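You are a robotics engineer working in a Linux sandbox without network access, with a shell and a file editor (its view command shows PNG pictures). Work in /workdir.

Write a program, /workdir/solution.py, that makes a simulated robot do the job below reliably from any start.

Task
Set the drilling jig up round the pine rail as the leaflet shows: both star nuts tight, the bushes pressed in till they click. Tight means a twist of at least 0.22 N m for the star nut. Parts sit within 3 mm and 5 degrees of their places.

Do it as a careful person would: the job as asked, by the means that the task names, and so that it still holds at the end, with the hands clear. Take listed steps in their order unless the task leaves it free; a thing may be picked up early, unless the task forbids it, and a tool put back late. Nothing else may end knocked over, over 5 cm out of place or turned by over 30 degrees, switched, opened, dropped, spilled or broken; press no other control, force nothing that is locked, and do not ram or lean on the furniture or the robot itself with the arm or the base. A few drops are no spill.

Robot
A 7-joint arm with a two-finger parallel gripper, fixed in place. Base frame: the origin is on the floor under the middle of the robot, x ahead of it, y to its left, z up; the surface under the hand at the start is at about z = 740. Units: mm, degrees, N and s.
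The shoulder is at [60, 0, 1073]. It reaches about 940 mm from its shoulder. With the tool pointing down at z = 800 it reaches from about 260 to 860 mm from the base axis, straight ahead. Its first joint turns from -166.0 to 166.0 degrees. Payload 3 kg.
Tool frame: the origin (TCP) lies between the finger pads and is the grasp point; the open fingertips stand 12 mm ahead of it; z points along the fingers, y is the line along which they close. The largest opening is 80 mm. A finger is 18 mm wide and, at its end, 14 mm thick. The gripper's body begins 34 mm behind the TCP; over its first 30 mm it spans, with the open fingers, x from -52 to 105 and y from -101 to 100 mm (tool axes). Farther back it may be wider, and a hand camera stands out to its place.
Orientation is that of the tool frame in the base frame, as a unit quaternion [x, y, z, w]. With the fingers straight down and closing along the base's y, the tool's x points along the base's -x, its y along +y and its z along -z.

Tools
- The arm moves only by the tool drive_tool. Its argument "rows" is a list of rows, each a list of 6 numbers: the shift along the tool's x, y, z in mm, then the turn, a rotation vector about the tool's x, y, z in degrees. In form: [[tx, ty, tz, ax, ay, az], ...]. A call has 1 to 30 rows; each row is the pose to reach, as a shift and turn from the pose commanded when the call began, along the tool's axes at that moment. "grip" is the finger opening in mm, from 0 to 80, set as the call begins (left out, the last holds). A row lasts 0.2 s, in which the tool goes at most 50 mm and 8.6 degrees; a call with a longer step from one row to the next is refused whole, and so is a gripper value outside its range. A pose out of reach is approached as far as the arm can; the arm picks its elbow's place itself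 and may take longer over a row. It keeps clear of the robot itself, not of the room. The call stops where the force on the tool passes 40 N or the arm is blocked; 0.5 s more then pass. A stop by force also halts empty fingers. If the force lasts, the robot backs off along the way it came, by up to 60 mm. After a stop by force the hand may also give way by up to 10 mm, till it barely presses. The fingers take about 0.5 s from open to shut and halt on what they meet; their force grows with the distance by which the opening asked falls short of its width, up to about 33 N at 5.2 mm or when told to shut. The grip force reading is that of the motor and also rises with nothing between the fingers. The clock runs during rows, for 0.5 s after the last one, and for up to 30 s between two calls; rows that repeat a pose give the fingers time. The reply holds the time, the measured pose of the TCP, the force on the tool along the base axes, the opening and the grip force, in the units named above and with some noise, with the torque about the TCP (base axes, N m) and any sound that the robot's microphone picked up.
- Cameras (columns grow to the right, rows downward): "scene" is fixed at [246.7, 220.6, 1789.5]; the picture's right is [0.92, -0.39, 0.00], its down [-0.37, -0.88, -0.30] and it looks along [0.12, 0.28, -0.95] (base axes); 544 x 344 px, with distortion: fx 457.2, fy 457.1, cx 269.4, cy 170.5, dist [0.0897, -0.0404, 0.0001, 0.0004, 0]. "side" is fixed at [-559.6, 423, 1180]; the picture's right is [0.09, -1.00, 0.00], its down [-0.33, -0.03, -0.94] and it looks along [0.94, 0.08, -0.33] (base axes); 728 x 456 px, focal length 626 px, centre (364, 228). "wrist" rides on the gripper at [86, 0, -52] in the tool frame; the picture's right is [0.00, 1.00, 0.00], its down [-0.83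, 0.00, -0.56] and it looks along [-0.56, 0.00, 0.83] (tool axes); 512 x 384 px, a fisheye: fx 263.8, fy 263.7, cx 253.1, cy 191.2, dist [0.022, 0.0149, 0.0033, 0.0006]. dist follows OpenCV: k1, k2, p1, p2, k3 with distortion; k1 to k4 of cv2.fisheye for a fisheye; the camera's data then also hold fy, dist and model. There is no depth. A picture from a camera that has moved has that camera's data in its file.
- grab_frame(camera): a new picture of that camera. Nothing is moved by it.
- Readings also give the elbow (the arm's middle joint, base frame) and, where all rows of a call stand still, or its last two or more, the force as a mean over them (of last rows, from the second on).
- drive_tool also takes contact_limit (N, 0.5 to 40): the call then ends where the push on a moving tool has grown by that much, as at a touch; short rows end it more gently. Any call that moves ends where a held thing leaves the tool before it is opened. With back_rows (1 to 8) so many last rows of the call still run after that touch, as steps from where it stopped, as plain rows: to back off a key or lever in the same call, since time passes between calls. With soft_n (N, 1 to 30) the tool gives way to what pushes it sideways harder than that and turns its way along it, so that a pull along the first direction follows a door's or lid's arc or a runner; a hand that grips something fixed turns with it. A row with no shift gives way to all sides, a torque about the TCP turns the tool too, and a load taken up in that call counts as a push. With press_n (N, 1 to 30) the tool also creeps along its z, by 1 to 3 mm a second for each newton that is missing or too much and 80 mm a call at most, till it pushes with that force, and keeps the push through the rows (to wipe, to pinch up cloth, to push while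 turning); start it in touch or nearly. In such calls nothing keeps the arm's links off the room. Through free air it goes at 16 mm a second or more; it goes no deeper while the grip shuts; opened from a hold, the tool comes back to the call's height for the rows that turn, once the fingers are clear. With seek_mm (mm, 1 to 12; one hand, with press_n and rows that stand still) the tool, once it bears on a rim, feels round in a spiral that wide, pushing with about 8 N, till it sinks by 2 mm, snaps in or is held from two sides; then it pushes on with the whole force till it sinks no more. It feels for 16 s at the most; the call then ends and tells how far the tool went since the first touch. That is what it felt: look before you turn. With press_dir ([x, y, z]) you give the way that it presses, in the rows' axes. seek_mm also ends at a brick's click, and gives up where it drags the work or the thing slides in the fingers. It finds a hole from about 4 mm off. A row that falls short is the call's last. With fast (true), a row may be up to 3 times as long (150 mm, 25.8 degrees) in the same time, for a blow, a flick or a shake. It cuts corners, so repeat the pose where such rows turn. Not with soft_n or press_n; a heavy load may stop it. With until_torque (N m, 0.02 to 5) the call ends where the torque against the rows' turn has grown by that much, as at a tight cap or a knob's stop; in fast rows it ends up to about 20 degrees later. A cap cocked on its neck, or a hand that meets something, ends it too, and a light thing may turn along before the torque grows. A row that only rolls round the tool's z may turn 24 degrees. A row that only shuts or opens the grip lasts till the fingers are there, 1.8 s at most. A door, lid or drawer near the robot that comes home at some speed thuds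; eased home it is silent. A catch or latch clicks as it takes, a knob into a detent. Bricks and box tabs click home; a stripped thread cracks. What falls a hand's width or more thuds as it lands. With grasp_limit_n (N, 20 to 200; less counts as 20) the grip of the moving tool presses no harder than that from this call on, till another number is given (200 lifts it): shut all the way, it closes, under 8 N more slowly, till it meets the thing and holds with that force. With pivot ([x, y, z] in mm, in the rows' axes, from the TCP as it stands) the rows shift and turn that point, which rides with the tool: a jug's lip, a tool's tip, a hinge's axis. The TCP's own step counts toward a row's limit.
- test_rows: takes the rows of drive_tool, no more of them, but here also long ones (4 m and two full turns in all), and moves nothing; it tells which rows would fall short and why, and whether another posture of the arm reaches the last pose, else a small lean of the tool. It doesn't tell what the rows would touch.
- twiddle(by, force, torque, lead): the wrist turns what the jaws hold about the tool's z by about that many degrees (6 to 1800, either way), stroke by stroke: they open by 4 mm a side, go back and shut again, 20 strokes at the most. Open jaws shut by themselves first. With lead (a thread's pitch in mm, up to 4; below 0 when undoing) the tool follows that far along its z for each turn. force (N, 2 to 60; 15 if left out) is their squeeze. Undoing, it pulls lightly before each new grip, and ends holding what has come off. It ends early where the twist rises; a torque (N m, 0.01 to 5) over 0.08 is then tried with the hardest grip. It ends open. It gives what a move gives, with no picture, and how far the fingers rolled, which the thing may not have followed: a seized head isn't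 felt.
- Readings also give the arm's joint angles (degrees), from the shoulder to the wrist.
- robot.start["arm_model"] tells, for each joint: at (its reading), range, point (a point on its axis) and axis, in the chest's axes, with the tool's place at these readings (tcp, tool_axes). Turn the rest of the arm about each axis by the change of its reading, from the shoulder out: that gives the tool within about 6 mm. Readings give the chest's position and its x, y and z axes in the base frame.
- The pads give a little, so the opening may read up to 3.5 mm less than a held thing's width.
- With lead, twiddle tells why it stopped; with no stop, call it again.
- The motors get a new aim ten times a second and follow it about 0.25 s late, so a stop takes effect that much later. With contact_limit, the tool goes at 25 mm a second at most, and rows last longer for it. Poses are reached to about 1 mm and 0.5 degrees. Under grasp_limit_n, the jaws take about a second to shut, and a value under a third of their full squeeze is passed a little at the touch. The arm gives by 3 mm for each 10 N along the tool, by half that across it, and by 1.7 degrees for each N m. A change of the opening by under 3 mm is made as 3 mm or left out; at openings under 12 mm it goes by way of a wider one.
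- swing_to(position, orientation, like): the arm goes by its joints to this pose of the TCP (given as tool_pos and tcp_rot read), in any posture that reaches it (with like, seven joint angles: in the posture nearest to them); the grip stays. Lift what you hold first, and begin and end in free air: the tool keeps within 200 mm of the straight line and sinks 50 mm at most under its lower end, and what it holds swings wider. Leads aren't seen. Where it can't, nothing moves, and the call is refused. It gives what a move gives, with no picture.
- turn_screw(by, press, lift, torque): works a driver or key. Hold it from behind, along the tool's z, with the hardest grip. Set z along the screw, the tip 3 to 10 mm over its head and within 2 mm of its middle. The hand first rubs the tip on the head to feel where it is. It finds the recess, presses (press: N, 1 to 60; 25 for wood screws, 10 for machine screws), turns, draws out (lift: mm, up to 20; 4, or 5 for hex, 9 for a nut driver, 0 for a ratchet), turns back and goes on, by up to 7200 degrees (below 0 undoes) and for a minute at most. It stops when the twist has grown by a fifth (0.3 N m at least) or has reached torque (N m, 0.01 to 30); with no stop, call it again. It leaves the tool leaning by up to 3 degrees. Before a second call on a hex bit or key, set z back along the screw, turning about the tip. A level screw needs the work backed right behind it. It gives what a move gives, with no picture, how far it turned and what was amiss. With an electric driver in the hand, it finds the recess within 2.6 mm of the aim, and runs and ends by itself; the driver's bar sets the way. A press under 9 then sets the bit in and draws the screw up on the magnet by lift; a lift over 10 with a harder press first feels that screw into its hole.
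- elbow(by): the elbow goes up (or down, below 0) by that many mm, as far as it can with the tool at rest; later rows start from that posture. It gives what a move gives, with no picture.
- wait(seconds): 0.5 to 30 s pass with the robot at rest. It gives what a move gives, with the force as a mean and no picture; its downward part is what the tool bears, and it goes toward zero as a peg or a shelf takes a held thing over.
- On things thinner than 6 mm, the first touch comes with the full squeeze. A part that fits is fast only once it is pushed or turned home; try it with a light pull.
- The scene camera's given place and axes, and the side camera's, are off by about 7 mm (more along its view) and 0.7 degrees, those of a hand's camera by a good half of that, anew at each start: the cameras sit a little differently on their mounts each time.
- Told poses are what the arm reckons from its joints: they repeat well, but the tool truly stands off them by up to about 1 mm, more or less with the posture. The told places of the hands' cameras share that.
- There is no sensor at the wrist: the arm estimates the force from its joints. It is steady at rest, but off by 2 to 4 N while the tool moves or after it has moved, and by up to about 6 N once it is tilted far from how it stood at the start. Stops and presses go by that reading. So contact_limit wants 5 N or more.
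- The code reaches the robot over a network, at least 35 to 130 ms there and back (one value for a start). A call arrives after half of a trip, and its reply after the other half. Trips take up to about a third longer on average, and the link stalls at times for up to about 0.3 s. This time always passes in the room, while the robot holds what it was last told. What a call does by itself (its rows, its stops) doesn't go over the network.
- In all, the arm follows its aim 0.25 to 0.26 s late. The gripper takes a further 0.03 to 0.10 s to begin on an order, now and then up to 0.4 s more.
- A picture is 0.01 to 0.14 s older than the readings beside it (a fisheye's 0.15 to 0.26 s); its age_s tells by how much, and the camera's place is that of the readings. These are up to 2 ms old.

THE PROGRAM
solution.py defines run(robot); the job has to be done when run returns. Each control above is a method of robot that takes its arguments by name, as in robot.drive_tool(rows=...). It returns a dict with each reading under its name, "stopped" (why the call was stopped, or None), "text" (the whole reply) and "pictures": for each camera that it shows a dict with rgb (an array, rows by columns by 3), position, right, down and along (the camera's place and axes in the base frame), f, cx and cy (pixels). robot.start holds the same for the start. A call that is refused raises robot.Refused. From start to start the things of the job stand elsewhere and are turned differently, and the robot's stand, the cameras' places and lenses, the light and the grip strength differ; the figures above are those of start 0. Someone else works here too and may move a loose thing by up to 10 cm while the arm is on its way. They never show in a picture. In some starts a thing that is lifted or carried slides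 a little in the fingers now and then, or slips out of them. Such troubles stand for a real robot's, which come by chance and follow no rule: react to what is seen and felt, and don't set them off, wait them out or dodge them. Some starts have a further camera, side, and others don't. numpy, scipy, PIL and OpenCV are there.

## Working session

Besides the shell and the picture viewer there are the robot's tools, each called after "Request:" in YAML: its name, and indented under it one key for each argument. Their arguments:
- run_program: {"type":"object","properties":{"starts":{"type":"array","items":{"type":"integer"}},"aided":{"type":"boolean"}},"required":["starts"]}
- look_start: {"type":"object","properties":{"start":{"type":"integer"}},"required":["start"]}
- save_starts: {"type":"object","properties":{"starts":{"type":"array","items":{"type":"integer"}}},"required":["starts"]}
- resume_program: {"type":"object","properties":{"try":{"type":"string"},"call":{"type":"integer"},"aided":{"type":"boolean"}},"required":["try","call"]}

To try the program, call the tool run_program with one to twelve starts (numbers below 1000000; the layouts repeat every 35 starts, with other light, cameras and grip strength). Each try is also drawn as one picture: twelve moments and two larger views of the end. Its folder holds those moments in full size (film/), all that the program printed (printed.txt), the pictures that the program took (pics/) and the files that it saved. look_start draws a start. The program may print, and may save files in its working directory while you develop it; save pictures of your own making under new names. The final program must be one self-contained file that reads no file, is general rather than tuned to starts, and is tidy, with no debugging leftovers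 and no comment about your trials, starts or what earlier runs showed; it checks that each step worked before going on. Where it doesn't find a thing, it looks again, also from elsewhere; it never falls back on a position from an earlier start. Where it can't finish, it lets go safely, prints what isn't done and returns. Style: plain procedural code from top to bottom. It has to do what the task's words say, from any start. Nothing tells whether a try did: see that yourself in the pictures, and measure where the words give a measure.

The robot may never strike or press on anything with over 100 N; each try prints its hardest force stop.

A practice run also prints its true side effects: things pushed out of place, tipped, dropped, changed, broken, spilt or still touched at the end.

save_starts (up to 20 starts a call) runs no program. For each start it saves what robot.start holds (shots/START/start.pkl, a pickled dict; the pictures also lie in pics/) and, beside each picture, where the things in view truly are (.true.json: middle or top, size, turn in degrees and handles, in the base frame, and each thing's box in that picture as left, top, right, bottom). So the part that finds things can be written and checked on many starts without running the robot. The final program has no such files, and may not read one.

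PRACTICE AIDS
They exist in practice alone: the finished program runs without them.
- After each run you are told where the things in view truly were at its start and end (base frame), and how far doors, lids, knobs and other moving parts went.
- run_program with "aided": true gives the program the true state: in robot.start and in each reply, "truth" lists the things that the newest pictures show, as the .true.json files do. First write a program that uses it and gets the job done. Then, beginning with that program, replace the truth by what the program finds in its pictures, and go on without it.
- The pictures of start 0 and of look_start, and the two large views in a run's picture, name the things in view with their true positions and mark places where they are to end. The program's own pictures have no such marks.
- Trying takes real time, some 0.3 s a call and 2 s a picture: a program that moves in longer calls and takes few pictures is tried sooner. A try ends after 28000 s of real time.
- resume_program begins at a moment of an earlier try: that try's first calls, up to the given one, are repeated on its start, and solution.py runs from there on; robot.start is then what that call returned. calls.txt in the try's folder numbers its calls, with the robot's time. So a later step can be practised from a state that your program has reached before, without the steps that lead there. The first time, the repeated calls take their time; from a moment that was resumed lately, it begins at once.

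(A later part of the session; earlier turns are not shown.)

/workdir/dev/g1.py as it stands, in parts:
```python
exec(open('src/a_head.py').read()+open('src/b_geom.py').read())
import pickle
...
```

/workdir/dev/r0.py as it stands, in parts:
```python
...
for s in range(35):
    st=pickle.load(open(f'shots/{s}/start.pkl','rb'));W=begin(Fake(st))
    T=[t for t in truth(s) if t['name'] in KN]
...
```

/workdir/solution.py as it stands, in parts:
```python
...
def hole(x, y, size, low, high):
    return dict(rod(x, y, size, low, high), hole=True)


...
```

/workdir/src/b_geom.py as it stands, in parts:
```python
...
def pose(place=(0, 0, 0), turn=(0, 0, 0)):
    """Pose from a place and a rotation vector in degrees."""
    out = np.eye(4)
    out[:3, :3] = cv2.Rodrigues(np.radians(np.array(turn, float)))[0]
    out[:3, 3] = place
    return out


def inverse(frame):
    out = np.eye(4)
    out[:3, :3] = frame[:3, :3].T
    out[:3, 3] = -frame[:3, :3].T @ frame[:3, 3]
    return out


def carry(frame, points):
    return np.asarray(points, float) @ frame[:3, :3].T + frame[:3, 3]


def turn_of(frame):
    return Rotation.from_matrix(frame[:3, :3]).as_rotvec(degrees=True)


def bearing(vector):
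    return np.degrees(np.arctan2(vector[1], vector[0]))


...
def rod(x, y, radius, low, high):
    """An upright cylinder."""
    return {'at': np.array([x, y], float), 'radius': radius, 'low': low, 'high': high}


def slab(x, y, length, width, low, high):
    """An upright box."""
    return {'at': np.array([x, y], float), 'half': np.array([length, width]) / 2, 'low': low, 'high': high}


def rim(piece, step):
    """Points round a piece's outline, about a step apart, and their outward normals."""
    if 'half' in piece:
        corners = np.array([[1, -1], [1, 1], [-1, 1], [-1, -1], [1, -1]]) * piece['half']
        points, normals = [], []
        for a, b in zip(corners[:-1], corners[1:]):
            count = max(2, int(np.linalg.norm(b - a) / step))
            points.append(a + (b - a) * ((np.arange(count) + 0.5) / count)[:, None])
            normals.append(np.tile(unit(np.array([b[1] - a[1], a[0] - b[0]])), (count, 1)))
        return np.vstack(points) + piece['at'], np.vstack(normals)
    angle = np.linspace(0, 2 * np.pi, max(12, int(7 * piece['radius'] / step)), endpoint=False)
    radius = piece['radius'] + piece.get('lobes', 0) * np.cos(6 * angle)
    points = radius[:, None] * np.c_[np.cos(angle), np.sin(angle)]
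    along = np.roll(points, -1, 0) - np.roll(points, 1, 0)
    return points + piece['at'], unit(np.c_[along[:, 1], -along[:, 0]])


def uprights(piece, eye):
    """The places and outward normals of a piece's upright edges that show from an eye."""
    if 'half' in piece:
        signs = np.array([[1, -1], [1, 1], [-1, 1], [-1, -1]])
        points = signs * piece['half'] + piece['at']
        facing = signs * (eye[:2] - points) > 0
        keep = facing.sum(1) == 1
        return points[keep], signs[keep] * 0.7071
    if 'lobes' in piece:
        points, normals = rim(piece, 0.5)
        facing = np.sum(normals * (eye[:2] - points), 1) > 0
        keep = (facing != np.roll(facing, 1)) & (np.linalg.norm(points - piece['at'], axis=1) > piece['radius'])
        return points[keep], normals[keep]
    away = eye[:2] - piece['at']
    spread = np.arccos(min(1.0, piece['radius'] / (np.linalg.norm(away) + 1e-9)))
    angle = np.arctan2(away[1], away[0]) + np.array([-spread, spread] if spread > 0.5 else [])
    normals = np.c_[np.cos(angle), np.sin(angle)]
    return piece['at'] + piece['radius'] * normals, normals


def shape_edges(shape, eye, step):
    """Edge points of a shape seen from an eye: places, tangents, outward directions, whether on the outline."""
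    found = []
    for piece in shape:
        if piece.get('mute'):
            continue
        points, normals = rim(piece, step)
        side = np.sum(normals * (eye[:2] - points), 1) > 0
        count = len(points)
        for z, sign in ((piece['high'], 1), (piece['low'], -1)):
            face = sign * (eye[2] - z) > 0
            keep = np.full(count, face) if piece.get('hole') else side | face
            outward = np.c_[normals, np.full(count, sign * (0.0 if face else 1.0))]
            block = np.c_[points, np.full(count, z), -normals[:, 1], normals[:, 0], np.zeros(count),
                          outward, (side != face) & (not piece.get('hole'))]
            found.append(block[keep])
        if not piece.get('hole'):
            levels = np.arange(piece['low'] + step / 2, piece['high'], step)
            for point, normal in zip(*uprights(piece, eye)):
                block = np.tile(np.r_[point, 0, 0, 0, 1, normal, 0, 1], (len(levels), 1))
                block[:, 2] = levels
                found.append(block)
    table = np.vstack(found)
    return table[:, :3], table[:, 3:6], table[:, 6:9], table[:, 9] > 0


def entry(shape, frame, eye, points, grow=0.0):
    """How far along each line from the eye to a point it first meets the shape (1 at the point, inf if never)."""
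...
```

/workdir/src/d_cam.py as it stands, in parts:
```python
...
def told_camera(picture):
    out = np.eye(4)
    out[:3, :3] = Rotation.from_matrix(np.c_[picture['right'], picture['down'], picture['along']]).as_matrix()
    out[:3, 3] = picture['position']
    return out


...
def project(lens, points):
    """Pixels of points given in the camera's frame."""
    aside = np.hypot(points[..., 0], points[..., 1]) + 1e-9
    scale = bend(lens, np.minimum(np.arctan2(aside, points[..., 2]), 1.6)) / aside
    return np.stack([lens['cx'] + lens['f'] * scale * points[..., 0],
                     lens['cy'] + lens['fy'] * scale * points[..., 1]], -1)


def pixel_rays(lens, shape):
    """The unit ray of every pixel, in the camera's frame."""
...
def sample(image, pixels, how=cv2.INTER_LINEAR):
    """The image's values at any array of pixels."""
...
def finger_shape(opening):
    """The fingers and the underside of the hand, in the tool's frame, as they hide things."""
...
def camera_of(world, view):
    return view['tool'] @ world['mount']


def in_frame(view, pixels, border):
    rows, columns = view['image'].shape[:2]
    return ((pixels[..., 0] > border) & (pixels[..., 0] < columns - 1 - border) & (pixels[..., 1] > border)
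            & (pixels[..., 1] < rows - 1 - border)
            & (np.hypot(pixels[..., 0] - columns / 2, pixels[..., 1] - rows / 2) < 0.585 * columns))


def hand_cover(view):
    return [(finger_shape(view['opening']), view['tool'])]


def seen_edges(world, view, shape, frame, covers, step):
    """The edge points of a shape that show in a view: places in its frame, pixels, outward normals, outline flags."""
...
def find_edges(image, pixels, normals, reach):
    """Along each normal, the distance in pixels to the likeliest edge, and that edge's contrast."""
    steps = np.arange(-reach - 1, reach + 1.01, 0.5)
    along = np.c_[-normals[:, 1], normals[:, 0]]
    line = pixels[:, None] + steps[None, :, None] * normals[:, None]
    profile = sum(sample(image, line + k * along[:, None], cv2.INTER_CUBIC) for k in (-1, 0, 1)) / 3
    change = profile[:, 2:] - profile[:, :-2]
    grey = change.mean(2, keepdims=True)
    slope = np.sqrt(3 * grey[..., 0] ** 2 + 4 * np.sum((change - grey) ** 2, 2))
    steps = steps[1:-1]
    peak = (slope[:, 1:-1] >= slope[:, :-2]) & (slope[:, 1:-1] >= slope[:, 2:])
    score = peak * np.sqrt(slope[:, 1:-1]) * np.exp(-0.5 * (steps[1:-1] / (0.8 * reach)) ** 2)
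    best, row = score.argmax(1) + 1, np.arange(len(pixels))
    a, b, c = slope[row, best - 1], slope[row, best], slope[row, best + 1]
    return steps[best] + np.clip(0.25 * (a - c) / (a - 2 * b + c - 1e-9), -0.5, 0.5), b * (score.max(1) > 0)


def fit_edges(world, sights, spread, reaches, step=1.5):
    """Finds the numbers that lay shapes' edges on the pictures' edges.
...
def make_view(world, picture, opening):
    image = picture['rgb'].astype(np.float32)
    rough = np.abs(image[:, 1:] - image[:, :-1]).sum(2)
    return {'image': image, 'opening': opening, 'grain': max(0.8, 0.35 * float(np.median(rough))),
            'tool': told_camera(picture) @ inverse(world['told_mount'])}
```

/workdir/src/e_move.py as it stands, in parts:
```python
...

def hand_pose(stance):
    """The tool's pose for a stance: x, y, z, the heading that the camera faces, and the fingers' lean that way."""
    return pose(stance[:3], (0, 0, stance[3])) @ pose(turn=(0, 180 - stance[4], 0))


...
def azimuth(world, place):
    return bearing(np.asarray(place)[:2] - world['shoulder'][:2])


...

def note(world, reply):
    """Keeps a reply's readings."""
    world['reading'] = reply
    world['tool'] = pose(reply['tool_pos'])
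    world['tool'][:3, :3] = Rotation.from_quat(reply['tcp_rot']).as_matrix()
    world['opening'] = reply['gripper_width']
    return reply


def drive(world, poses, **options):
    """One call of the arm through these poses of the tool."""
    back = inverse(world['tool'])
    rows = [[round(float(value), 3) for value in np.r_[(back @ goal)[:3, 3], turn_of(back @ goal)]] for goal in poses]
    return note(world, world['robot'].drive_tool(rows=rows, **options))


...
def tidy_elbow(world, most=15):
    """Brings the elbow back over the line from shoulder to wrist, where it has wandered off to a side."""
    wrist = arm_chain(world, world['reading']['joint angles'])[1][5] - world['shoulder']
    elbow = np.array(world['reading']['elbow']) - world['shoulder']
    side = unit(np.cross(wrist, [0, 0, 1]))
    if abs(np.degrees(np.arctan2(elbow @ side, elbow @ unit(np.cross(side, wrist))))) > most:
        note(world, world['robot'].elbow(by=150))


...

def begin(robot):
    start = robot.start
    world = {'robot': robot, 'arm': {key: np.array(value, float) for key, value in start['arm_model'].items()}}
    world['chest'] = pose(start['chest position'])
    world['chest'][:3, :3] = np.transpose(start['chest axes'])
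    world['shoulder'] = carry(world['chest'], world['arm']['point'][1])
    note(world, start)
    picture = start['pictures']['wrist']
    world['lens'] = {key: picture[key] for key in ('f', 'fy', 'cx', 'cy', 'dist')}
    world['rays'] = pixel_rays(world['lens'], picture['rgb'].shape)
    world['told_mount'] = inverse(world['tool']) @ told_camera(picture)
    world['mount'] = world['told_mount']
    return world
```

View /workdir/dev/t.png

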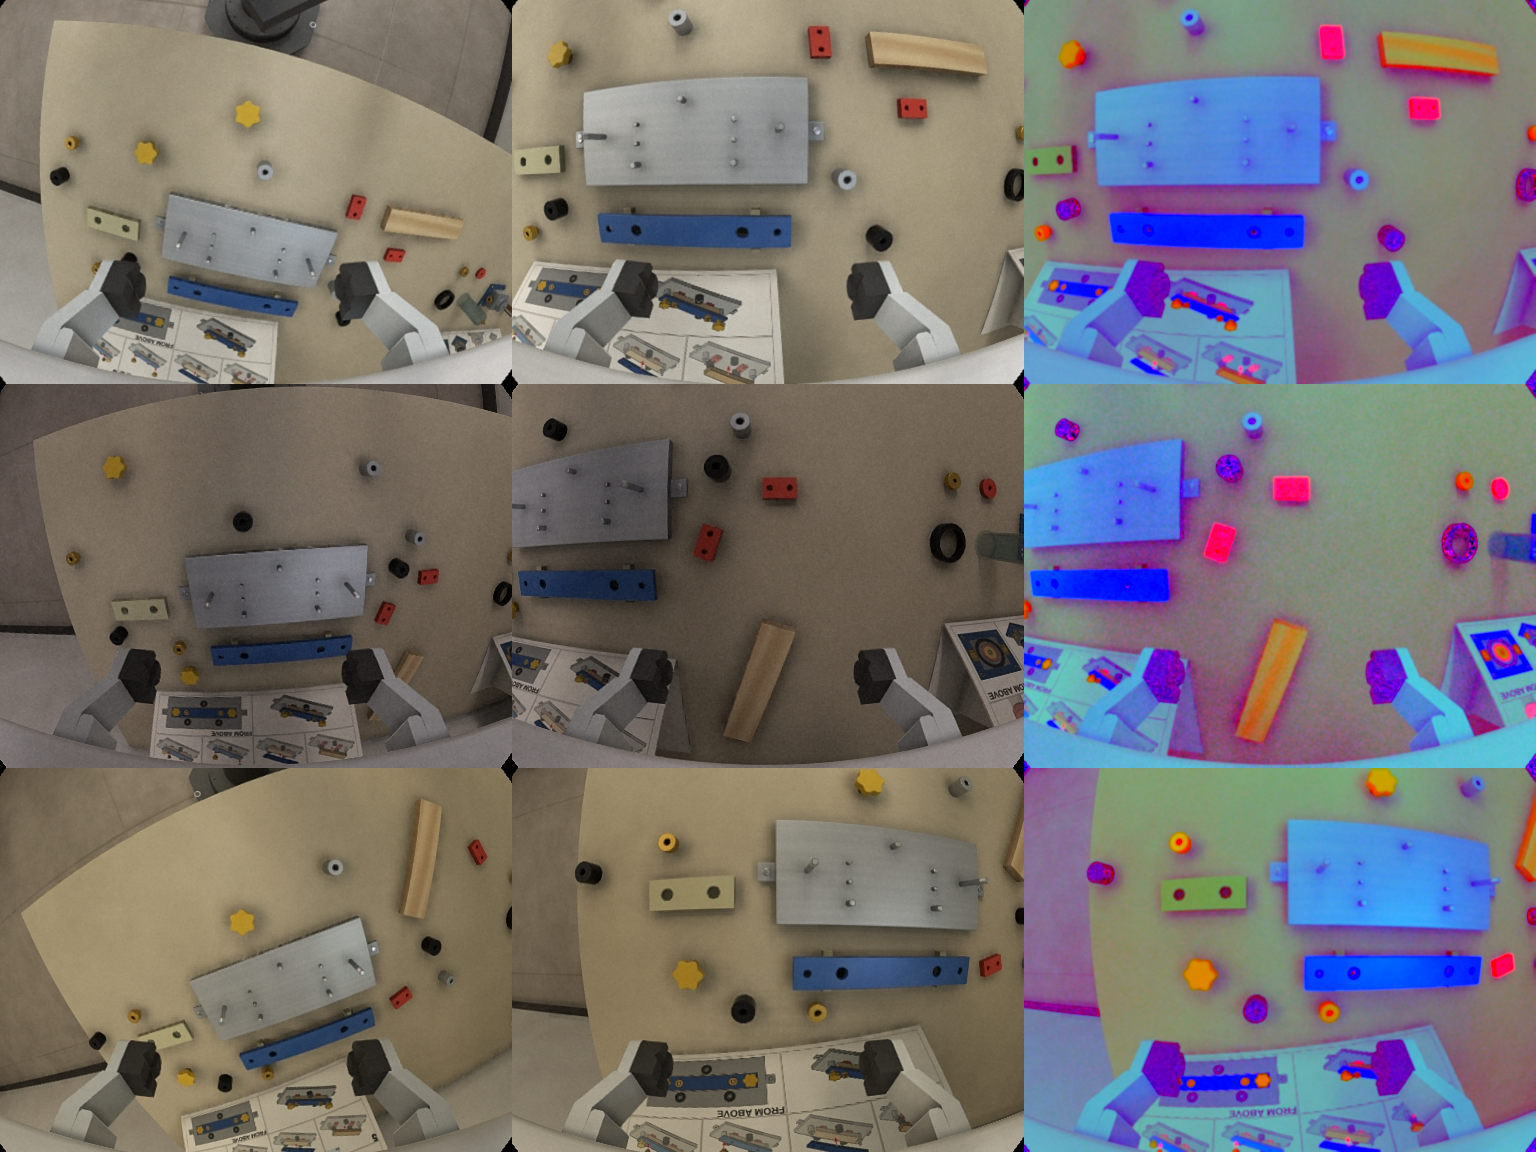

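```bash
cd /workdir; cp -r src src_old; python3 - <<'E'
import re
b=open('src/b_geom.py').read()
b=b.replace("""        if piece.get('mute'):
            continue
""","")
b=b.replace('''def uprights(piece, eye):''','''def shape_points(shape, step=3):
    """Points on the upper and lower rims of a shape's solid pieces."""
    return np.vstack([np.c_[points, np.full(len(points), z)] for piece in shape if not piece.get('hole')
                      for points in rim(piece, step)[:1] for z in (piece['low'], piece['high'])])


def uprights(piece, eye):''')
b=b.replace('''def rim(piece, step):''','''def hole(x, y, radius, low, high):
    """An upright bore, of which only the rims count."""
    return dict(rod(x, y, radius, low, high), hole=True)


def rim(piece, step):''')
open('src/b_geom.py','w').write(b)
E
cat > src/c_parts.py <<'E'

# ---------------------------------------------------------------- the jig and its parts

TABLE_HEIGHT = 740.0
SIDES = (-1, 1)
DECK = 16.0
STUD_X, STUD_TOP = 113.0, 69.5
PAD_X, STOP_Y, BUSH_X = 62.0, 38.3, 70.0
STOP_PLACES = [(-PAD_X, STOP_Y), (PAD_X, STOP_Y), (0.0, -STOP_Y)]
BASE = ([slab(0, 0, 299.5, 129.5, 0, DECK)]
        + [rod(s * STUD_X, 0, 3.9, DECK, STUD_TOP) for s in SIDES]
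        + [rod(s * PAD_X, t * 12, 2.8, DECK, 23.6) for s in SIDES for t in SIDES]
        + [rod(x, y, 3.9, DECK, 33) for x, y in STOP_PLACES])
TABS = [slab(s * 160, 0, 23, 24, 0, 5) for s in SIDES] + [rod(s * 160, 0, 5.5, 5, 9) for s in SIDES]
RACKS = ([slab(255, 23, 110, 42, 0, 14)] + [slab(s * 84, 123, 12, 56, 0, 14) for s in SIDES]
         + [slab(s * 84, 123 + t * 24.5, 12, 7, 14, 20) for s in SIDES for t in SIDES])
# The leaflet leans back from its bottom edge; these steps enclose it and its prop.
LEAFLET_WIDTH = 420.0
LEAFLET = [slab(0, 82 + 6 * k, LEAFLET_WIDTH + 8, 172 - 12 * k, 0, 23 * (k + 1)) for k in range(12)]

# Each part stands on z = 0 of its own frame, the way up that it is fitted, with its length along x.
# rests: the turns about x in which it can lie on a level top. hold: the height of the grasp point when it
# is fitted. waist: where it is taken when it lies otherwise. rise: how far it goes down on to its seat.
PARTS = {
    'pad': dict(shape=[slab(0, 0, 41.8, 25.8, 0, 12)] + [hole(s * 12, 0, 3.4, 0, 12) for s in SIDES],
                colour='red', count=2, rests=(0, 90), hold=17, waist=6, rise=8),
    'stop': dict(shape=[rod(0, 0, 14.9, 0, 27)],
                 colour='black', count=3, rests=(0, 90), hold=21, waist=18, rise=17),
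    'sleeve': dict(shape=[rod(0, 0, 11.9, 0, 32), hole(0, 0, 4.6, 0, 32)],
                   colour='grey', count=2, rests=(0, 90), hold=27, waist=19, rise=54),
    'rail': dict(shape=[slab(0, 0, 199.8, 44.8, 0, 20)],
                 colour='wood', count=1, rests=(0, 90), hold=17, waist=10, rise=20),
    'plate': dict(shape=[slab(0, 0, 259.8, 39.8, 0, 10)] + [hole(s * STUD_X, 0, 4.4, 0, 10) for s in SIDES]
                  + [hole(s * BUSH_X, 0, 7.0, 0, 10) for s in SIDES],
                  colour='blue', count=1, rests=(0,), hold=13.5, waist=5, rise=22),
    'nut': dict(shape=[rod(0, 0, 9.5, 0, 15.5), dict(rod(0, 0, 17.5, 15.5, 28), lobes=2.2)],
                colour='yellow', count=2, rests=(0, 62, 90, 180), hold=26, waist=22, rise=5),
    'bush': dict(shape=[rod(0, 0, 6.5, 0, 9.5), rod(0, 0, 11.8, 9.5, 23)],
                 colour='yellow', count=2, rests=(0, 90, 180), hold=23, waist=17.5, rise=9),
}
ROUND = ('stop', 'sleeve', 'nut', 'bush')
HEADED = ('nut', 'bush')
POINTS = {kind: shape_points(part['shape']) for kind, part in PARTS.items()}
SIZE = {kind: np.ptp(points, axis=0) for kind, points in POINTS.items()}


def middle(kind, frame):
    return carry(frame, (0, 0, SIZE[kind][2] / 2))


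def lowest(kind, frame):
    return carry(frame, POINTS[kind])[:, 2].min()


def resting(kind, rest, yaw, place):
    """The pose of a part that lies on a level top, its middle over a place of that top."""
    frame = pose(turn=(0, 0, yaw)) @ pose(turn=(rest, 0, 0))
    frame[:3, 3] = np.subtract(place, np.r_[middle(kind, frame)[:2], lowest(kind, frame)])
    return frame


def nudged(kind, frame, shift, turn):
    """A part's pose, shifted and turned about its middle."""
    centre = middle(kind, frame)
    return pose(centre + shift, turn) @ pose(-centre) @ frame

E
python3 - <<'E'
d=open('/workdir/src/d_cam.py').read()
d=d.replace("""            'tool': told_camera(picture) @ inverse(world['told_mount'])}""","""            'tool': world['origin'] @ told_camera(picture) @ inverse(world['told_mount'])}""")
open('/workdir/src/d_cam.py','w').write(d)
e=open('/workdir/src/e_move.py').read()
i=e.index('def note(');j=e.index('def drive(')
e=e[:i]+'''def note(world, reply):
    """Keeps a reply's readings."""
    tool = pose(reply['tool_pos'])
    tool[:3, :3] = Rotation.from_quat(reply['tcp_rot']).as_matrix()
    world.update(reading=reply, tool=world['origin'] @ tool, opening=reply['gripper_width'])
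    world['heard'] += ' ' + str(reply.get('heard', ''))
    return reply


'''+e[j:]
i=e.index('def begin(')
e=e[:i]+'''def rebase(world, frame, views=()):
    """Makes a pose the frame that everything is reckoned in from now on."""
    for keeper, key in [(world, 'origin'), (world, 'chest'), (world, 'tool')] + [(view, 'tool') for view in views]:
        keeper[key] = inverse(frame) @ keeper[key]
    world['shoulder'] = carry(world['chest'], world['arm']['point'][1])


def begin(robot):
    """What the program knows of the robot and the room, filled in as it goes."""
    start = robot.start
    picture = start['pictures']['wrist']
    world = {'robot': robot, 'arm': {key: np.array(value, float) for key, value in start['arm_model'].items()},
             'origin': np.eye(4), 'chest': pose(start['chest position']), 'heard': '',
             'lens': {key: picture[key] for key in ('f', 'fy', 'cx', 'cy', 'dist')},
             'fixed': [], 'fitted': [], 'loose': [], 'held': None}
    world['chest'][:3, :3] = np.transpose(start['chest axes'])
    world['rays'] = pixel_rays(world['lens'], picture['rgb'].shape)
    note(world, start)
    world['mount'] = world['told_mount'] = inverse(world['tool']) @ told_camera(picture)
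    rebase(world, pose((0, 0, TABLE_HEIGHT)))
    return world

'''
e=e.replace("elbow = np.array(world['reading']['elbow']) - world['shoulder']","elbow = carry(world['origin'], world['reading']['elbow']) - world['shoulder']")
e=e.replace('''
def hand_pose(stance):''','''
STRETCHED = 33.0  # the least bend of the elbow that is planned with


def hand_pose(stance):''')
open('/workdir/src/e_move.py','w').write(e)
E
cat > src/f_sight.py <<'E'

# ---------------------------------------------------------------- seeing what lies on the table

CORNER, EXTENT, CELL = np.array([-700, -480]), np.array([1400, 1000]), 4
GROUND = np.dstack(np.meshgrid(*[np.arange(c, c + e, CELL, dtype=float) for c, e in zip(CORNER, EXTENT)]))


def disc(reach):
    return cv2.getStructuringElement(cv2.MORPH_ELLIPSE, (2 * reach + 1, 2 * reach + 1))


def read_map(chart, points, cell=1):
    """A map's values under these points."""
    index = np.clip((points[..., :2] - CORNER) / cell + 0.5, 0, np.array(chart.shape[::-1]) - 1).astype(int)
    return chart[index[..., 1], index[..., 0]]


def solids(world, but=None):
    """The shape, pose and colour of all that is known to stand on the table."""
    parts = [thing for thing in world['fitted'] + world['loose'] if thing is not but]
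    return world['fixed'] + [(PARTS[t['kind']]['shape'], t['pose'], PARTS[t['kind']]['colour']) for t in parts]


def relief(known, margin):
    """A map, at a millimetre a cell, of how high these solids stand within a margin of each place."""
    pieces = [carry(frame, shape_points([piece])) for shape, frame, _ in known for piece in shape
              if not piece.get('hole')]
    heights = np.zeros(EXTENT[::-1], np.float32)
    for points in sorted(pieces, key=lambda points: points[:, 2].max()):
        outline = cv2.convexHull(np.rint(points[:, :2] - CORNER).astype(np.int32))
        cv2.fillConvexPoly(heights, outline, float(points[:, 2].max()))
    return cv2.dilate(heights, disc(margin))


def log_colours(view):
    return np.log(cv2.GaussianBlur(view['image'], (0, 0), 0.9) + 4)


def clear_pixels(world, view):
    """The pixels of a view that lie in the lens's circle and past the fingers."""
    if 'clear' not in view:
        rows, columns = view['image'].shape[:2]
        hidden = entry(finger_shape(view['opening']), np.eye(4), world['mount'][:3, 3],
                       carry(world['mount'], world['rays']), 1.0) < np.inf
        view['clear'] = in_frame(view, np.dstack(np.meshgrid(np.arange(columns), np.arange(rows))), 0) & ~hidden
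    return view['clear']


def colour_masks(world, view):
    """Sorts a view's pixels by how their colour differs from the table's."""
    if 'masks' not in view:
        change = log_colours(view) - world['table']
        red, blue, light = change[..., 0] - change[..., 1], change[..., 2] - change[..., 1], change.max(2)
        cool, warm, dark = 0.89 * blue - 0.45 * red, 0.55 * red - 0.83 * blue, light < -0.9
        masks = {'red': (red > 0.5) & (light > -1.2),
                 'yellow': (blue < -0.36) & (blue < -1.5 * red) & (light > -1.3),
                 'blue': (cool > 0.45) & (light > -1.2),
                 'black': dark & (red < 0.5) & (cool < 0.45) | (light < -1.3),
                 'wood': (warm > 0.065) & (blue > -0.36) & (red < 0.3) & ~dark,
                 'grey': (cool > 0.055) & (cool < 0.45) & ~dark,
                 'table': (cool < 0.045) & (warm < 0.06) & (np.abs(red) < 0.07) & (light > -0.6)}
        clear = clear_pixels(world, view)
        view['masks'] = {name: cv2.morphologyEx((mask & clear).astype(np.uint8), cv2.MORPH_OPEN, disc(1))
                         for name, mask in masks.items()}
    return view['masks']


def from_above(world, view, image, height=0.0):
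    """An image of a view, laid out on a level at this height, and which cells of that level the view shows."""
    points = np.dstack([GROUND, np.full(GROUND.shape[:2], height)])
    pixels = project(world['lens'], carry(inverse(camera_of(world, view)), points))
    clear = sample(clear_pixels(world, view).astype(np.uint8), pixels, cv2.INTER_NEAREST) > 0
    return sample(image, pixels, cv2.INTER_NEAREST), clear & in_frame(view, pixels, 1)


def best_rectangle(evidence, length, width, yaws):
    """Where on a map a rectangle is best filled and its surround emptiest: a score up to 1, and the pose."""
    steps = np.arange(-70, 71) * CELL
    best = (-1.0, np.eye(4))
    for yaw in yaws:
        local = np.dstack(np.meshgrid(steps, steps)) @ pose(turn=(0, 0, yaw))[:2, :2]
        beyond = (np.abs(local) - (length / 2, width / 2)).max(2)
        inside, around = beyond < 0, (beyond >= 0) & (beyond < 24)
        kernel = inside / inside.sum() - around / around.sum()
        scores = cv2.filter2D(evidence.astype(np.float32), -1, kernel / 2, borderType=cv2.BORDER_CONSTANT)
        if scores.max() > best[0]:
            best = (scores.max(), pose((*GROUND.reshape(-1, 2)[scores.argmax()], 0), (0, 0, yaw)))
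    return best


def covers_of(world, view, but=None):
    return hand_cover(view) + [(shape, frame) for shape, frame, _ in solids(world, but)]


def patch_of(world, view, box, colour, covers):
    """Pixels on a grid over a box, a point on the ray of each, and how far along it a thing of a colour shows."""
    rows, columns = view['image'].shape[:2]
    step = 1 + int(np.sqrt(np.prod(box[1] - box[0])) / 55)
    low, high = np.maximum(box[0], 0).astype(int), np.minimum(box[1], (columns, rows)).astype(int)
    pixels = np.s_[low[1]:max(high[1], low[1]):step, low[0]:max(high[0], low[0]):step]
    camera = camera_of(world, view)
    points = carry(camera, world['rays'][pixels])
    sight = np.where(clear_pixels(world, view)[pixels], 1e4, 0)
    for shape, frame, tint in covers:
        depth = entry(shape, frame, camera[:3, 3], points, 1.5 if tint == colour else 0)
        sight = np.where(depth < np.inf, 0, sight) if tint == colour else np.minimum(sight, depth + 3)
    return pixels, points, sight


def on_level(eye, points, height):
    """Where the lines from an eye through points meet a level."""
    return eye + (points - eye) * (height - eye[2]) / np.minimum(points[..., 2:] - eye[2], -1e-3)


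def blobs(world, view, colour):
    """The patches of a colour that the jig, its fitted parts and the leaflet do not explain."""
    mask = colour_masks(world, view)[colour].copy()
    camera = camera_of(world, view)
    where = np.nonzero(mask)
    points = carry(camera, world['rays'][where])
    ground = on_level(camera[:3, 3], points, DECK)[:, :2]
    keep = np.all((ground > CORNER) & (ground < CORNER + EXTENT), axis=1)
    for shape, frame, tint in solids(dict(world, loose=[])):
        if tint in (colour, 'print'):
            keep &= entry(shape, frame, camera[:3, 3], points, 1.5) == np.inf
    mask[where] = keep
    mask = cv2.morphologyEx(mask, cv2.MORPH_OPEN, disc(1))
    for outline in cv2.findContours(mask, cv2.RETR_EXTERNAL, cv2.CHAIN_APPROX_SIMPLE)[0]:
        if cv2.contourArea(outline) > 40:
            yield cv2.drawContours(np.zeros_like(mask), [outline], 0, 1, cv2.FILLED)


def overlap(kind, frame, eye, points, sight, blob):
    """How well a part's silhouette and a blob agree, and the silhouette."""
    shown = entry(PARTS[kind]['shape'], frame, eye, points) < sight
    return (shown & blob).sum() / max((shown | blob).sum(), 1), shown


def guesses(kind, eye, points, sight, blob, heights):
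    """The ways in which a part could lie and make this blob, each with its overlap."""
    for level in np.unique(np.rint(read_map(heights, on_level(eye, points[blob], 30)).tolist() + [0])):
        if level > 60:
            break
        for rest in PARTS[kind]['rests']:
            half = middle(kind, resting(kind, rest, 0, (0, 0, 0)))[2]
            spots = on_level(eye, points, level + half)[..., :2]
            centre = spots[blob].mean(0)
            spread, axes = np.linalg.eigh(np.cov(spots[blob].T))
            if not 0.35 < 3.5 * np.sqrt(spread[1]) / SIZE[kind].max() < 2.5:
                continue
            if kind in ROUND and rest % 180 == 0:
                yaws = (0, 20, 40) if kind == 'nut' else (0,)
            else:
                yaws = bearing(axes[:, 1]) + np.arange(0, 360 if kind in HEADED else 180, 22.5)
            for yaw in yaws[:1] if SIZE[kind][0] > 100 else yaws:
                place = centre.copy()
                for _ in range(3):
                    frame = resting(kind, rest, yaw, (*place, level))
                    score, shown = overlap(kind, frame, eye, points, sight, blob)
                    if score < 0.2:
                        break
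                    place += centre - spots[shown].mean(0)
                under = read_map(heights, carry(frame, POINTS[kind] * (0.8, 0.8, 1)))
                if np.any(np.abs(under - level) < 1.5) and np.mean(under > level + 1.5) < 0.25:
                    yield score, kind, frame, rest


def spot(world, view):
    """The loose parts that a view shows, each with its pose, a score up to 1 and its distance."""
    eye = camera_of(world, view)[:3, 3]
    standing = solids(dict(world, loose=[]))
    covers = hand_cover(view) + [(shape, frame) for shape, frame, _ in standing]
    heights = relief(standing, 0)
    wanted = [kind for kind, part in PARTS.items()
              if sum(thing['kind'] == kind for thing in world['fitted']) < part['count']]
    found = []
    for colour in sorted({PARTS[kind]['colour'] for kind in wanted}):
        kinds = [kind for kind in wanted if PARTS[kind]['colour'] == colour]
        for mask in blobs(world, view, colour):
            left, top, wide, high = cv2.boundingRect(mask)
            pad = 4 + 0.4 * max(wide, high)
            box = np.array([[left - pad, top - pad], [left + wide + pad, top + high + pad]])
            pixels, points, sight = patch_of(world, view, box, colour, standing)
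            blob = mask[pixels] > 0
            if blob.sum() < 12:
                continue
            options = [option for kind in kinds for option in guesses(kind, eye, points, sight, blob, heights)]
            options += [(overlap(t['kind'], t['pose'], eye, points, sight, blob)[0] + 0.03, t['kind'], t['pose'], None)
                        for t in world['loose'] if t['kind'] in kinds]
            options.sort(key=lambda option: -option[0])
            things = []
            for score, kind, frame, rest in options[:5]:
                if score < max(0.45, options[0][0] - 0.12):
                    break
                distance = np.linalg.norm(middle(kind, frame) - eye)
                numbers, share, _ = fit_edges(
                    world, [(view, PARTS[kind]['shape'], lambda n: nudged(kind, frame, (n[0], n[1], 0), (0, 0, n[2])),
                             covers)], [4, 4, 12], [5, 3, 2, 2], 0.8 + distance / 250)
                frame = nudged(kind, frame, (numbers[0], numbers[1], 0), (0, 0, numbers[2]))
                score = 0.6 * overlap(kind, frame, eye, points, sight, blob)[0] + 0.4 * share + 0.02 * (not rest)
                things.append({'kind': kind, 'pose': frame, 'score': score, 'distance': distance,
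                               'shown': part_in_sight(world, view, kind, frame, covers)})
            if things:
                found.append(max(things, key=lambda thing: thing['score']))
    return [thing for thing in found if thing['score'] > 0.55 and thing['shown'] > 0.5]


def part_in_sight(world, view, kind, frame, covers):
    """The share of a part that lies in a view and is not hidden."""
    camera = camera_of(world, view)
    points = carry(frame, POINTS[kind])
    shown = in_frame(view, project(world['lens'], carry(inverse(camera), points)), 3)
    for shape, cover_frame in covers:
        shown &= entry(shape, cover_frame, camera[:3, 3], points, -1.0) > 0.99
    return shown.mean()

E
cat > dev/common.py <<'E'
import glob,pickle,sys,time,json
exec(''.join(open(f).read() for f in sorted(glob.glob('/workdir/src/*.py'))))
KN={'rest pad':'pad','round locating stop':'stop','pine rail blank':'rail','spacer sleeve':'sleeve','drill plate':'plate','drill bush':'bush','star nut':'nut'}
class Fake:
    def __init__(s,st): s.start=st
def load(run):
    st,J,log=pickle.load(open(run+'/log.pkl','rb'));W=begin(Fake(st))
    V=[dict(make_view(W,p,r['gripper_width']),tag=t,reading=r) for t,p,r in log]
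    return W,W['origin']@J,V
def truth(s):
    th={}
    for c in ('scene','wrist','side'):
        try:
            for t in json.load(open(f'/workdir/shots/{s%35}/pics/000_{c}.true.json'))['things']: th[(t['name'],tuple(t['centre']))]=t
        except FileNotFoundError: pass
    return list(th.values())
def draw(W,view,items,c=None,half=40,z=6,covers=()):
    u=project(W['lens'],carry(inverse(camera_of(W,view)),c)).astype(int) if c is not None else np.array([256,192])
    hw,hh=(half,half) if c is not None else (256,192)
    im=cv2.getRectSubPix(view['image'],(2*hw+1,2*hh+1),(float(u[0]),float(u[1])))
    g=np.percentile(view['image'],98)
    im=cv2.resize((255*(np.clip(im[:,:,::-1]/g/1.1,0,1))**.75).astype(np.uint8),None,fx=z,fy=z,interpolation=cv2.INTER_CUBIC)
    for sh,F in items:
        X,px,n,o=seen_edges(W,view,sh,F,hand_cover(view) if covers==() else covers,1.5)
        for q,oo in zip(px,o): cv2.circle(im,tuple(((q-u+[hw+.5,hh+.5])*z).astype(int)),1 if z>3 else 0,(0,0,255) if oo else (0,255,0),-1)
    return im
def tile(ims,cols,out='/workdir/dev/t.png'):
    H=max(i.shape[0] for i in ims);Wd=max(i.shape[1] for i in ims);rows=-(-len(ims)//cols)
    M=np.zeros((H*rows,Wd*cols,3),np.uint8)
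    for j,im in enumerate(ims): M[(j//cols)*H:(j//cols)*H+im.shape[0],(j%cols)*Wd:(j%cols)*Wd+im.shape[1]]=im
    cv2.imwrite(out,M)
def show(t): return f"{t['kind']}{middle(t['kind'],t['pose']).round(1).tolist()} up{t['pose'][2,2]:.2f} yaw{bearing(t['pose'][:3,0]):.0f} s{t.get('score',0):.2f} v{t.get('shown',0):.2f} d{t.get('distance',0):.0f}"
E
cat > dev/p1.py <<'E'
exec(open('dev/common.py').read())
ims=[]
for run in sorted(glob.glob('runs/008_*')):
    s=int(run.split('start')[1]);W,J,V=load(run);t0=time.time()
    v=V[0];az=azimuth(W,v['tool'][:3,3])
    G=pose((*W['shoulder'][:2],0),(0,0,az-90))@pose((0,580,0));rebase(W,G,V)
    L,seen=from_above(W,v,log_colours(v));near=seen&(np.abs(GROUND)<(330,200)).all(2)
    W['table']=np.median(L[near],0)
    m,seen=from_above(W,v,colour_masks(W,v)['grey'],DECK)
    sc,F=best_rectangle(seen*(2.0*m-1),300,130,range(-88,90,4))
    W['mount'],J=pickle.load(open(run+'/cal.pkl','rb'));J=W['origin']@J
    print(s,round(sc,2),(inverse(J)@F)[:3,3].round(1),turn_of(inverse(J)@F).round(1),round(time.time()-t0,1),W['table'].round(2))
    rebase(W,J,V)
    Ls=[from_above(W,v,log_colours(v)) for v in V[1:]]
    area=(np.abs(GROUND-(0,-30))<(420,250)).all(2)&~(np.abs(GROUND-(0,40))<(180,130)).all(2)
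    print('   ',[np.median(L[se&area],0)[1].round(2).item() for L,se in Ls])
    W['table']=np.median(np.vstack([L[se&area] for L,se in Ls[:6]]),0)
    for v in V: v.pop('masks',None)
    bare=np.zeros(GROUND.shape[:2],bool)
    for v in V[1:7]:
        m,se=from_above(W,v,cv2.erode(colour_masks(W,v)['table'],disc(1)));bare|=se&(m>0)
    t0=time.time()
    ev=(1-2.0*bare)*(GROUND[...,1]>170)
    sc,F=best_rectangle(ev,420,80,range(-20,21,2));F=F@pose((0,-40,0))
    print('    leaflet',round(sc,2),F[:2,3].round(),turn_of(F)[2].round(),round(time.time()-t0,1))
    W['fixed']=[(BASE+TABS,np.eye(4),'grey'),(RACKS,np.eye(4),'table'),(LEAFLET,F,'print')]
    h=relief(W['fixed'],0)[::4,::4]
    im=np.dstack([bare*200,bare*200,np.maximum(bare*200,(h>0)*255)]).astype(np.uint8);ims.append(cv2.resize(im[::-1],None,fx=1.5,fy=1.5,interpolation=0))
    pickle.dump((W['table'],W['fixed']),open(run+'/tab.pkl','wb'))
tile(ims,3)
E
python3 dev/p1.py
```

```text
0 0.84 [ 8.9 -1.4 -0.1] [ 0.   0.  -2.2] 0.3 [5.02 4.98 4.82]
    [4.940000057220459, 5.03000020980835, 5.019999980926514, 5.0, 5.03000020980835, 4.949999809265137, 4.940000057220459, 5.070000171661377, 4.960000038146973, 5.059999942779541, 5.019999980926514]
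    leaflet 0.46 [ 93. 188.] 2.0 0.1
16 0.87 [ 0.9 -0.3 -0.1] [0. 0. 2.] 0.3 [4.79 4.66 4.48]
    [4.650000095367432, 4.690000057220459, 4.659999847412109, 4.670000076293945, 4.760000228881836, 4.639999866485596, 4.670000076293945, 4.760000228881836, 4.599999904632568, 4.630000114440918, 4.690000057220459]
    leaflet 0.46 [ 44. 256.] 0.0 0.1
24 0.93 [ 0.3 -0.1 -0.2] [ 0.   0.  -0.2] 0.2 [4.62 4.52 4.43]
    [4.639999866485596, 4.550000190734863, 4.570000171661377, 4.639999866485596, 4.659999847412109, 4.670000076293945, 4.489999771118164, 4.650000095367432, 4.639999866485596, 4.579999923706055, 4.550000190734863]
    leaflet 0.56 [ 68. 232.] 0.0 0.1
26 0.88 [ 2.5 -3.8 -0.2] [0.  0.  0.7] 0.2 [4.75 4.66 4.51]
    [4.78000020980835, 4.699999809265137, 4.860000133514404, 4.730000019073486, 4.929999828338623, 4.829999923706055, 4.650000095367432, 4.769999980926514, 4.71999979019165, 4.710000038146973, 4.769999980926514]
    leaflet 0.49 [139. 225.] 10.0 0.1
32 0.89 [-2.2  2.8 -0.1] [ 0.   0.  -1.6] 0.2 [4.95 4.89 4.69]
    [4.710000038146973, 4.670000076293945, 4.739999771118164, 4.809999942779541, 4.960000038146973, 4.880000114440918, 4.730000019073486, 4.840000152587891, 4.809999942779541, 4.679999828338623, 4.849999904632568]
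    leaflet 0.49 [124. 228.] 6.0 0.1
4 0.9 [ -2.8 -10.2  -0.3] [ 0.   0.  -1.6] 0.3 [4.74 4.64 4.48]
    [4.590000152587891, 4.639999866485596, 4.650000095367432, 4.619999885559082, 4.769999980926514, 4.760000228881836, 4.590000152587891, 4.650000095367432, 4.599999904632568, 4.630000114440918, 4.75]
    leaflet 0.48 [-73. 240.] -2.0 0.1
```

View /workdir/dev/t.png

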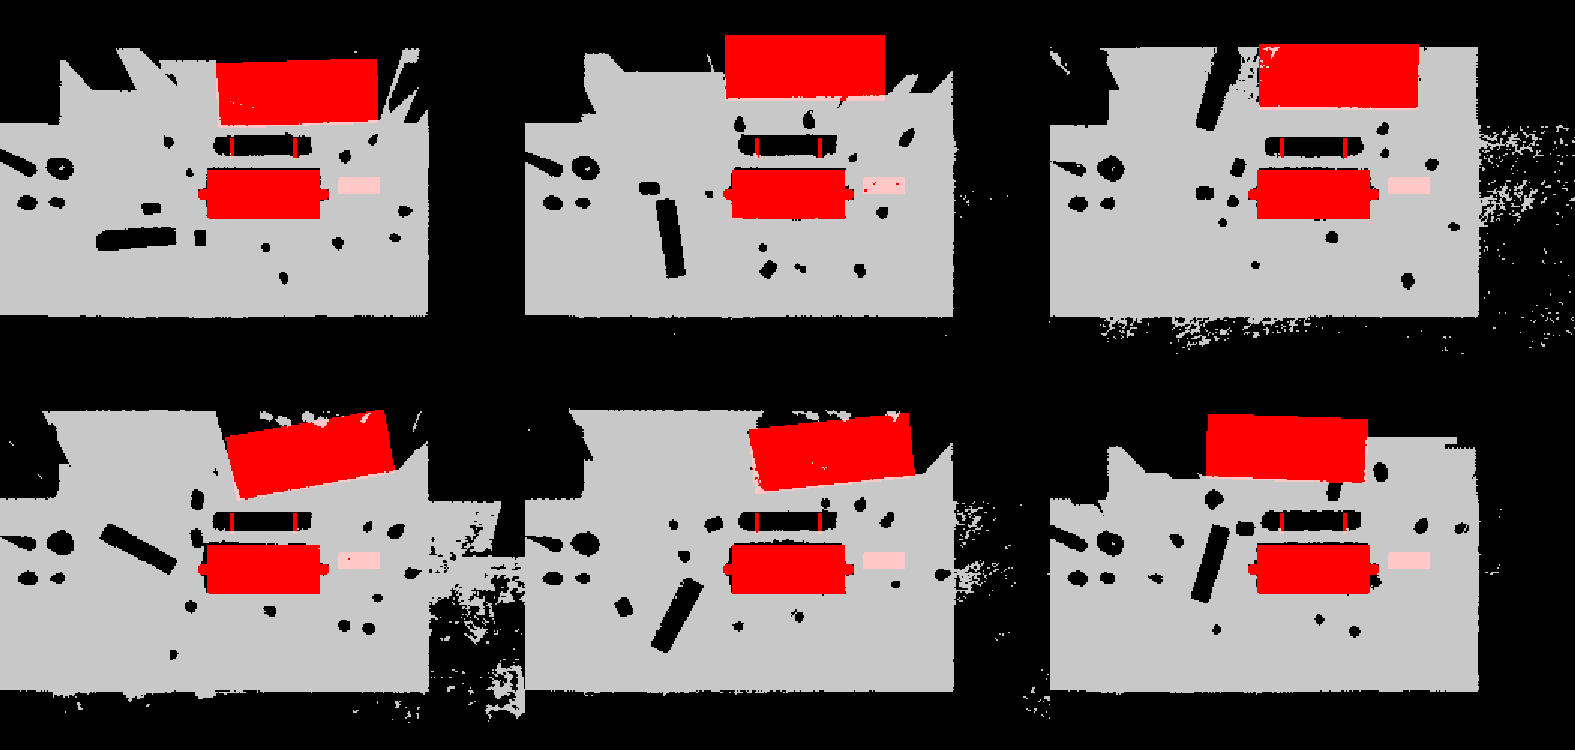

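```bash
cd /workdir; cat > dev/p2.py <<'E'
exec(open('dev/common.py').read())
for s in range(35):
    T=truth(s);pl=[t for t in T if t['name']=='drill plate'][0]
    J = pose((*pl['centre'][:2], 740), (0, 0, pl['yaw'])) @ pose((0, -123, 0))
    L=[t for t in T if t['name']=='jig leaflet']
    if L:
        l=L[0];F=inverse(J)@pose(l['centre'],(0,0,l['yaw']));print(s,F[:3,3].round(),turn_of(F)[2].round(),l['size'],l['tilt'],l['foot_top_z'])
    else: print(s,'-',end='; ')
E
python3 dev/p2.py; cat dev/lay.py | head -5
```

```text
0 -; 1 -; 2 -; 3 -; 4 -; 5 -; 6 -; 7 -; 8 -; 9 -; 10 -; 11 -; 12 -; 13 -; 14 -; 15 -; 16 -; 17 -; 18 -; 19 -; 20 -; 21 -; 22 -; 23 -; 24 -; 25 -; 26 -; 27 -; 28 -; 29 -; 30 -; 31 -; 32 -; 33 -; 34 -; import pickle,json,numpy as np
import matplotlib
```

```bash
cd /workdir; cat > dev/p3.py <<'E'
exec(open('dev/common.py').read())
ims=[]
for s in range(35):
    T=truth(s);pl=[t for t in T if t['name']=='drill plate'][0]
    J = pose((*pl['centre'][:2], 740), (0, 0, pl['yaw'])) @ pose((0, -123, 0))
    p=pickle.load(open(f'shots/{s}/start.pkl','rb'))['pictures']['scene'];C=told_camera(p)
    K=np.array([[p['f'],0,p['cx']],[0,p.get('fy',p['f']),p['cy']],[0,0,1]]);D=np.array(p.get('dist',[0]*5),float)
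    def pr(X): return cv2.projectPoints(carry(inverse(C),X).reshape(-1,1,3),np.zeros(3),np.zeros(3),K,D)[0].reshape(X.shape[:-1]+(2,))
    tj=json.load(open(f'shots/{s}/pics/000_scene.true.json'))['things']
    im=p['rgb'].astype(np.float32)
    x,y=np.meshgrid(np.arange(-260,360,2.),np.arange(320,-20,-2.));X=carry(J,np.dstack([x,y,0*x]))
    # register on the blue plate
    blue=np.log(im[...,2]+4)-np.log(im[...,0]+4);blue=cv2.GaussianBlur(blue,(0,0),1)
    a,b=np.meshgrid(np.arange(-128,129,8.),np.arange(105,142,6.));u=pr(carry(J,np.dstack([a,b,0*a+22])))
    best=max(((sample(blue,u+(i,j)).mean(),i,j) for i in np.arange(-12,12,.5) for j in np.arange(-12,12,.5)))
    r=sample(im,pr(X)+best[1:]);r=(255*np.clip(r[...,::-1]/np.percentile(r,99),0,1)**.8).astype(np.uint8).copy()
    for yy in (200,250): cv2.line(r,(0,(320-yy)//2),(310,(320-yy)//2),(255,0,255),1)
    cv2.rectangle(r,((200+260)//2,(320-44)//2),((310+260)//2,(320-2)//2),(0,255,0),1)
    cv2.putText(r,str(s),(3,14),0,.5,(0,0,255),2);ims.append(r)
tile(ims,5)
E
python3 dev/p3.py
```

```text
(no output)
```

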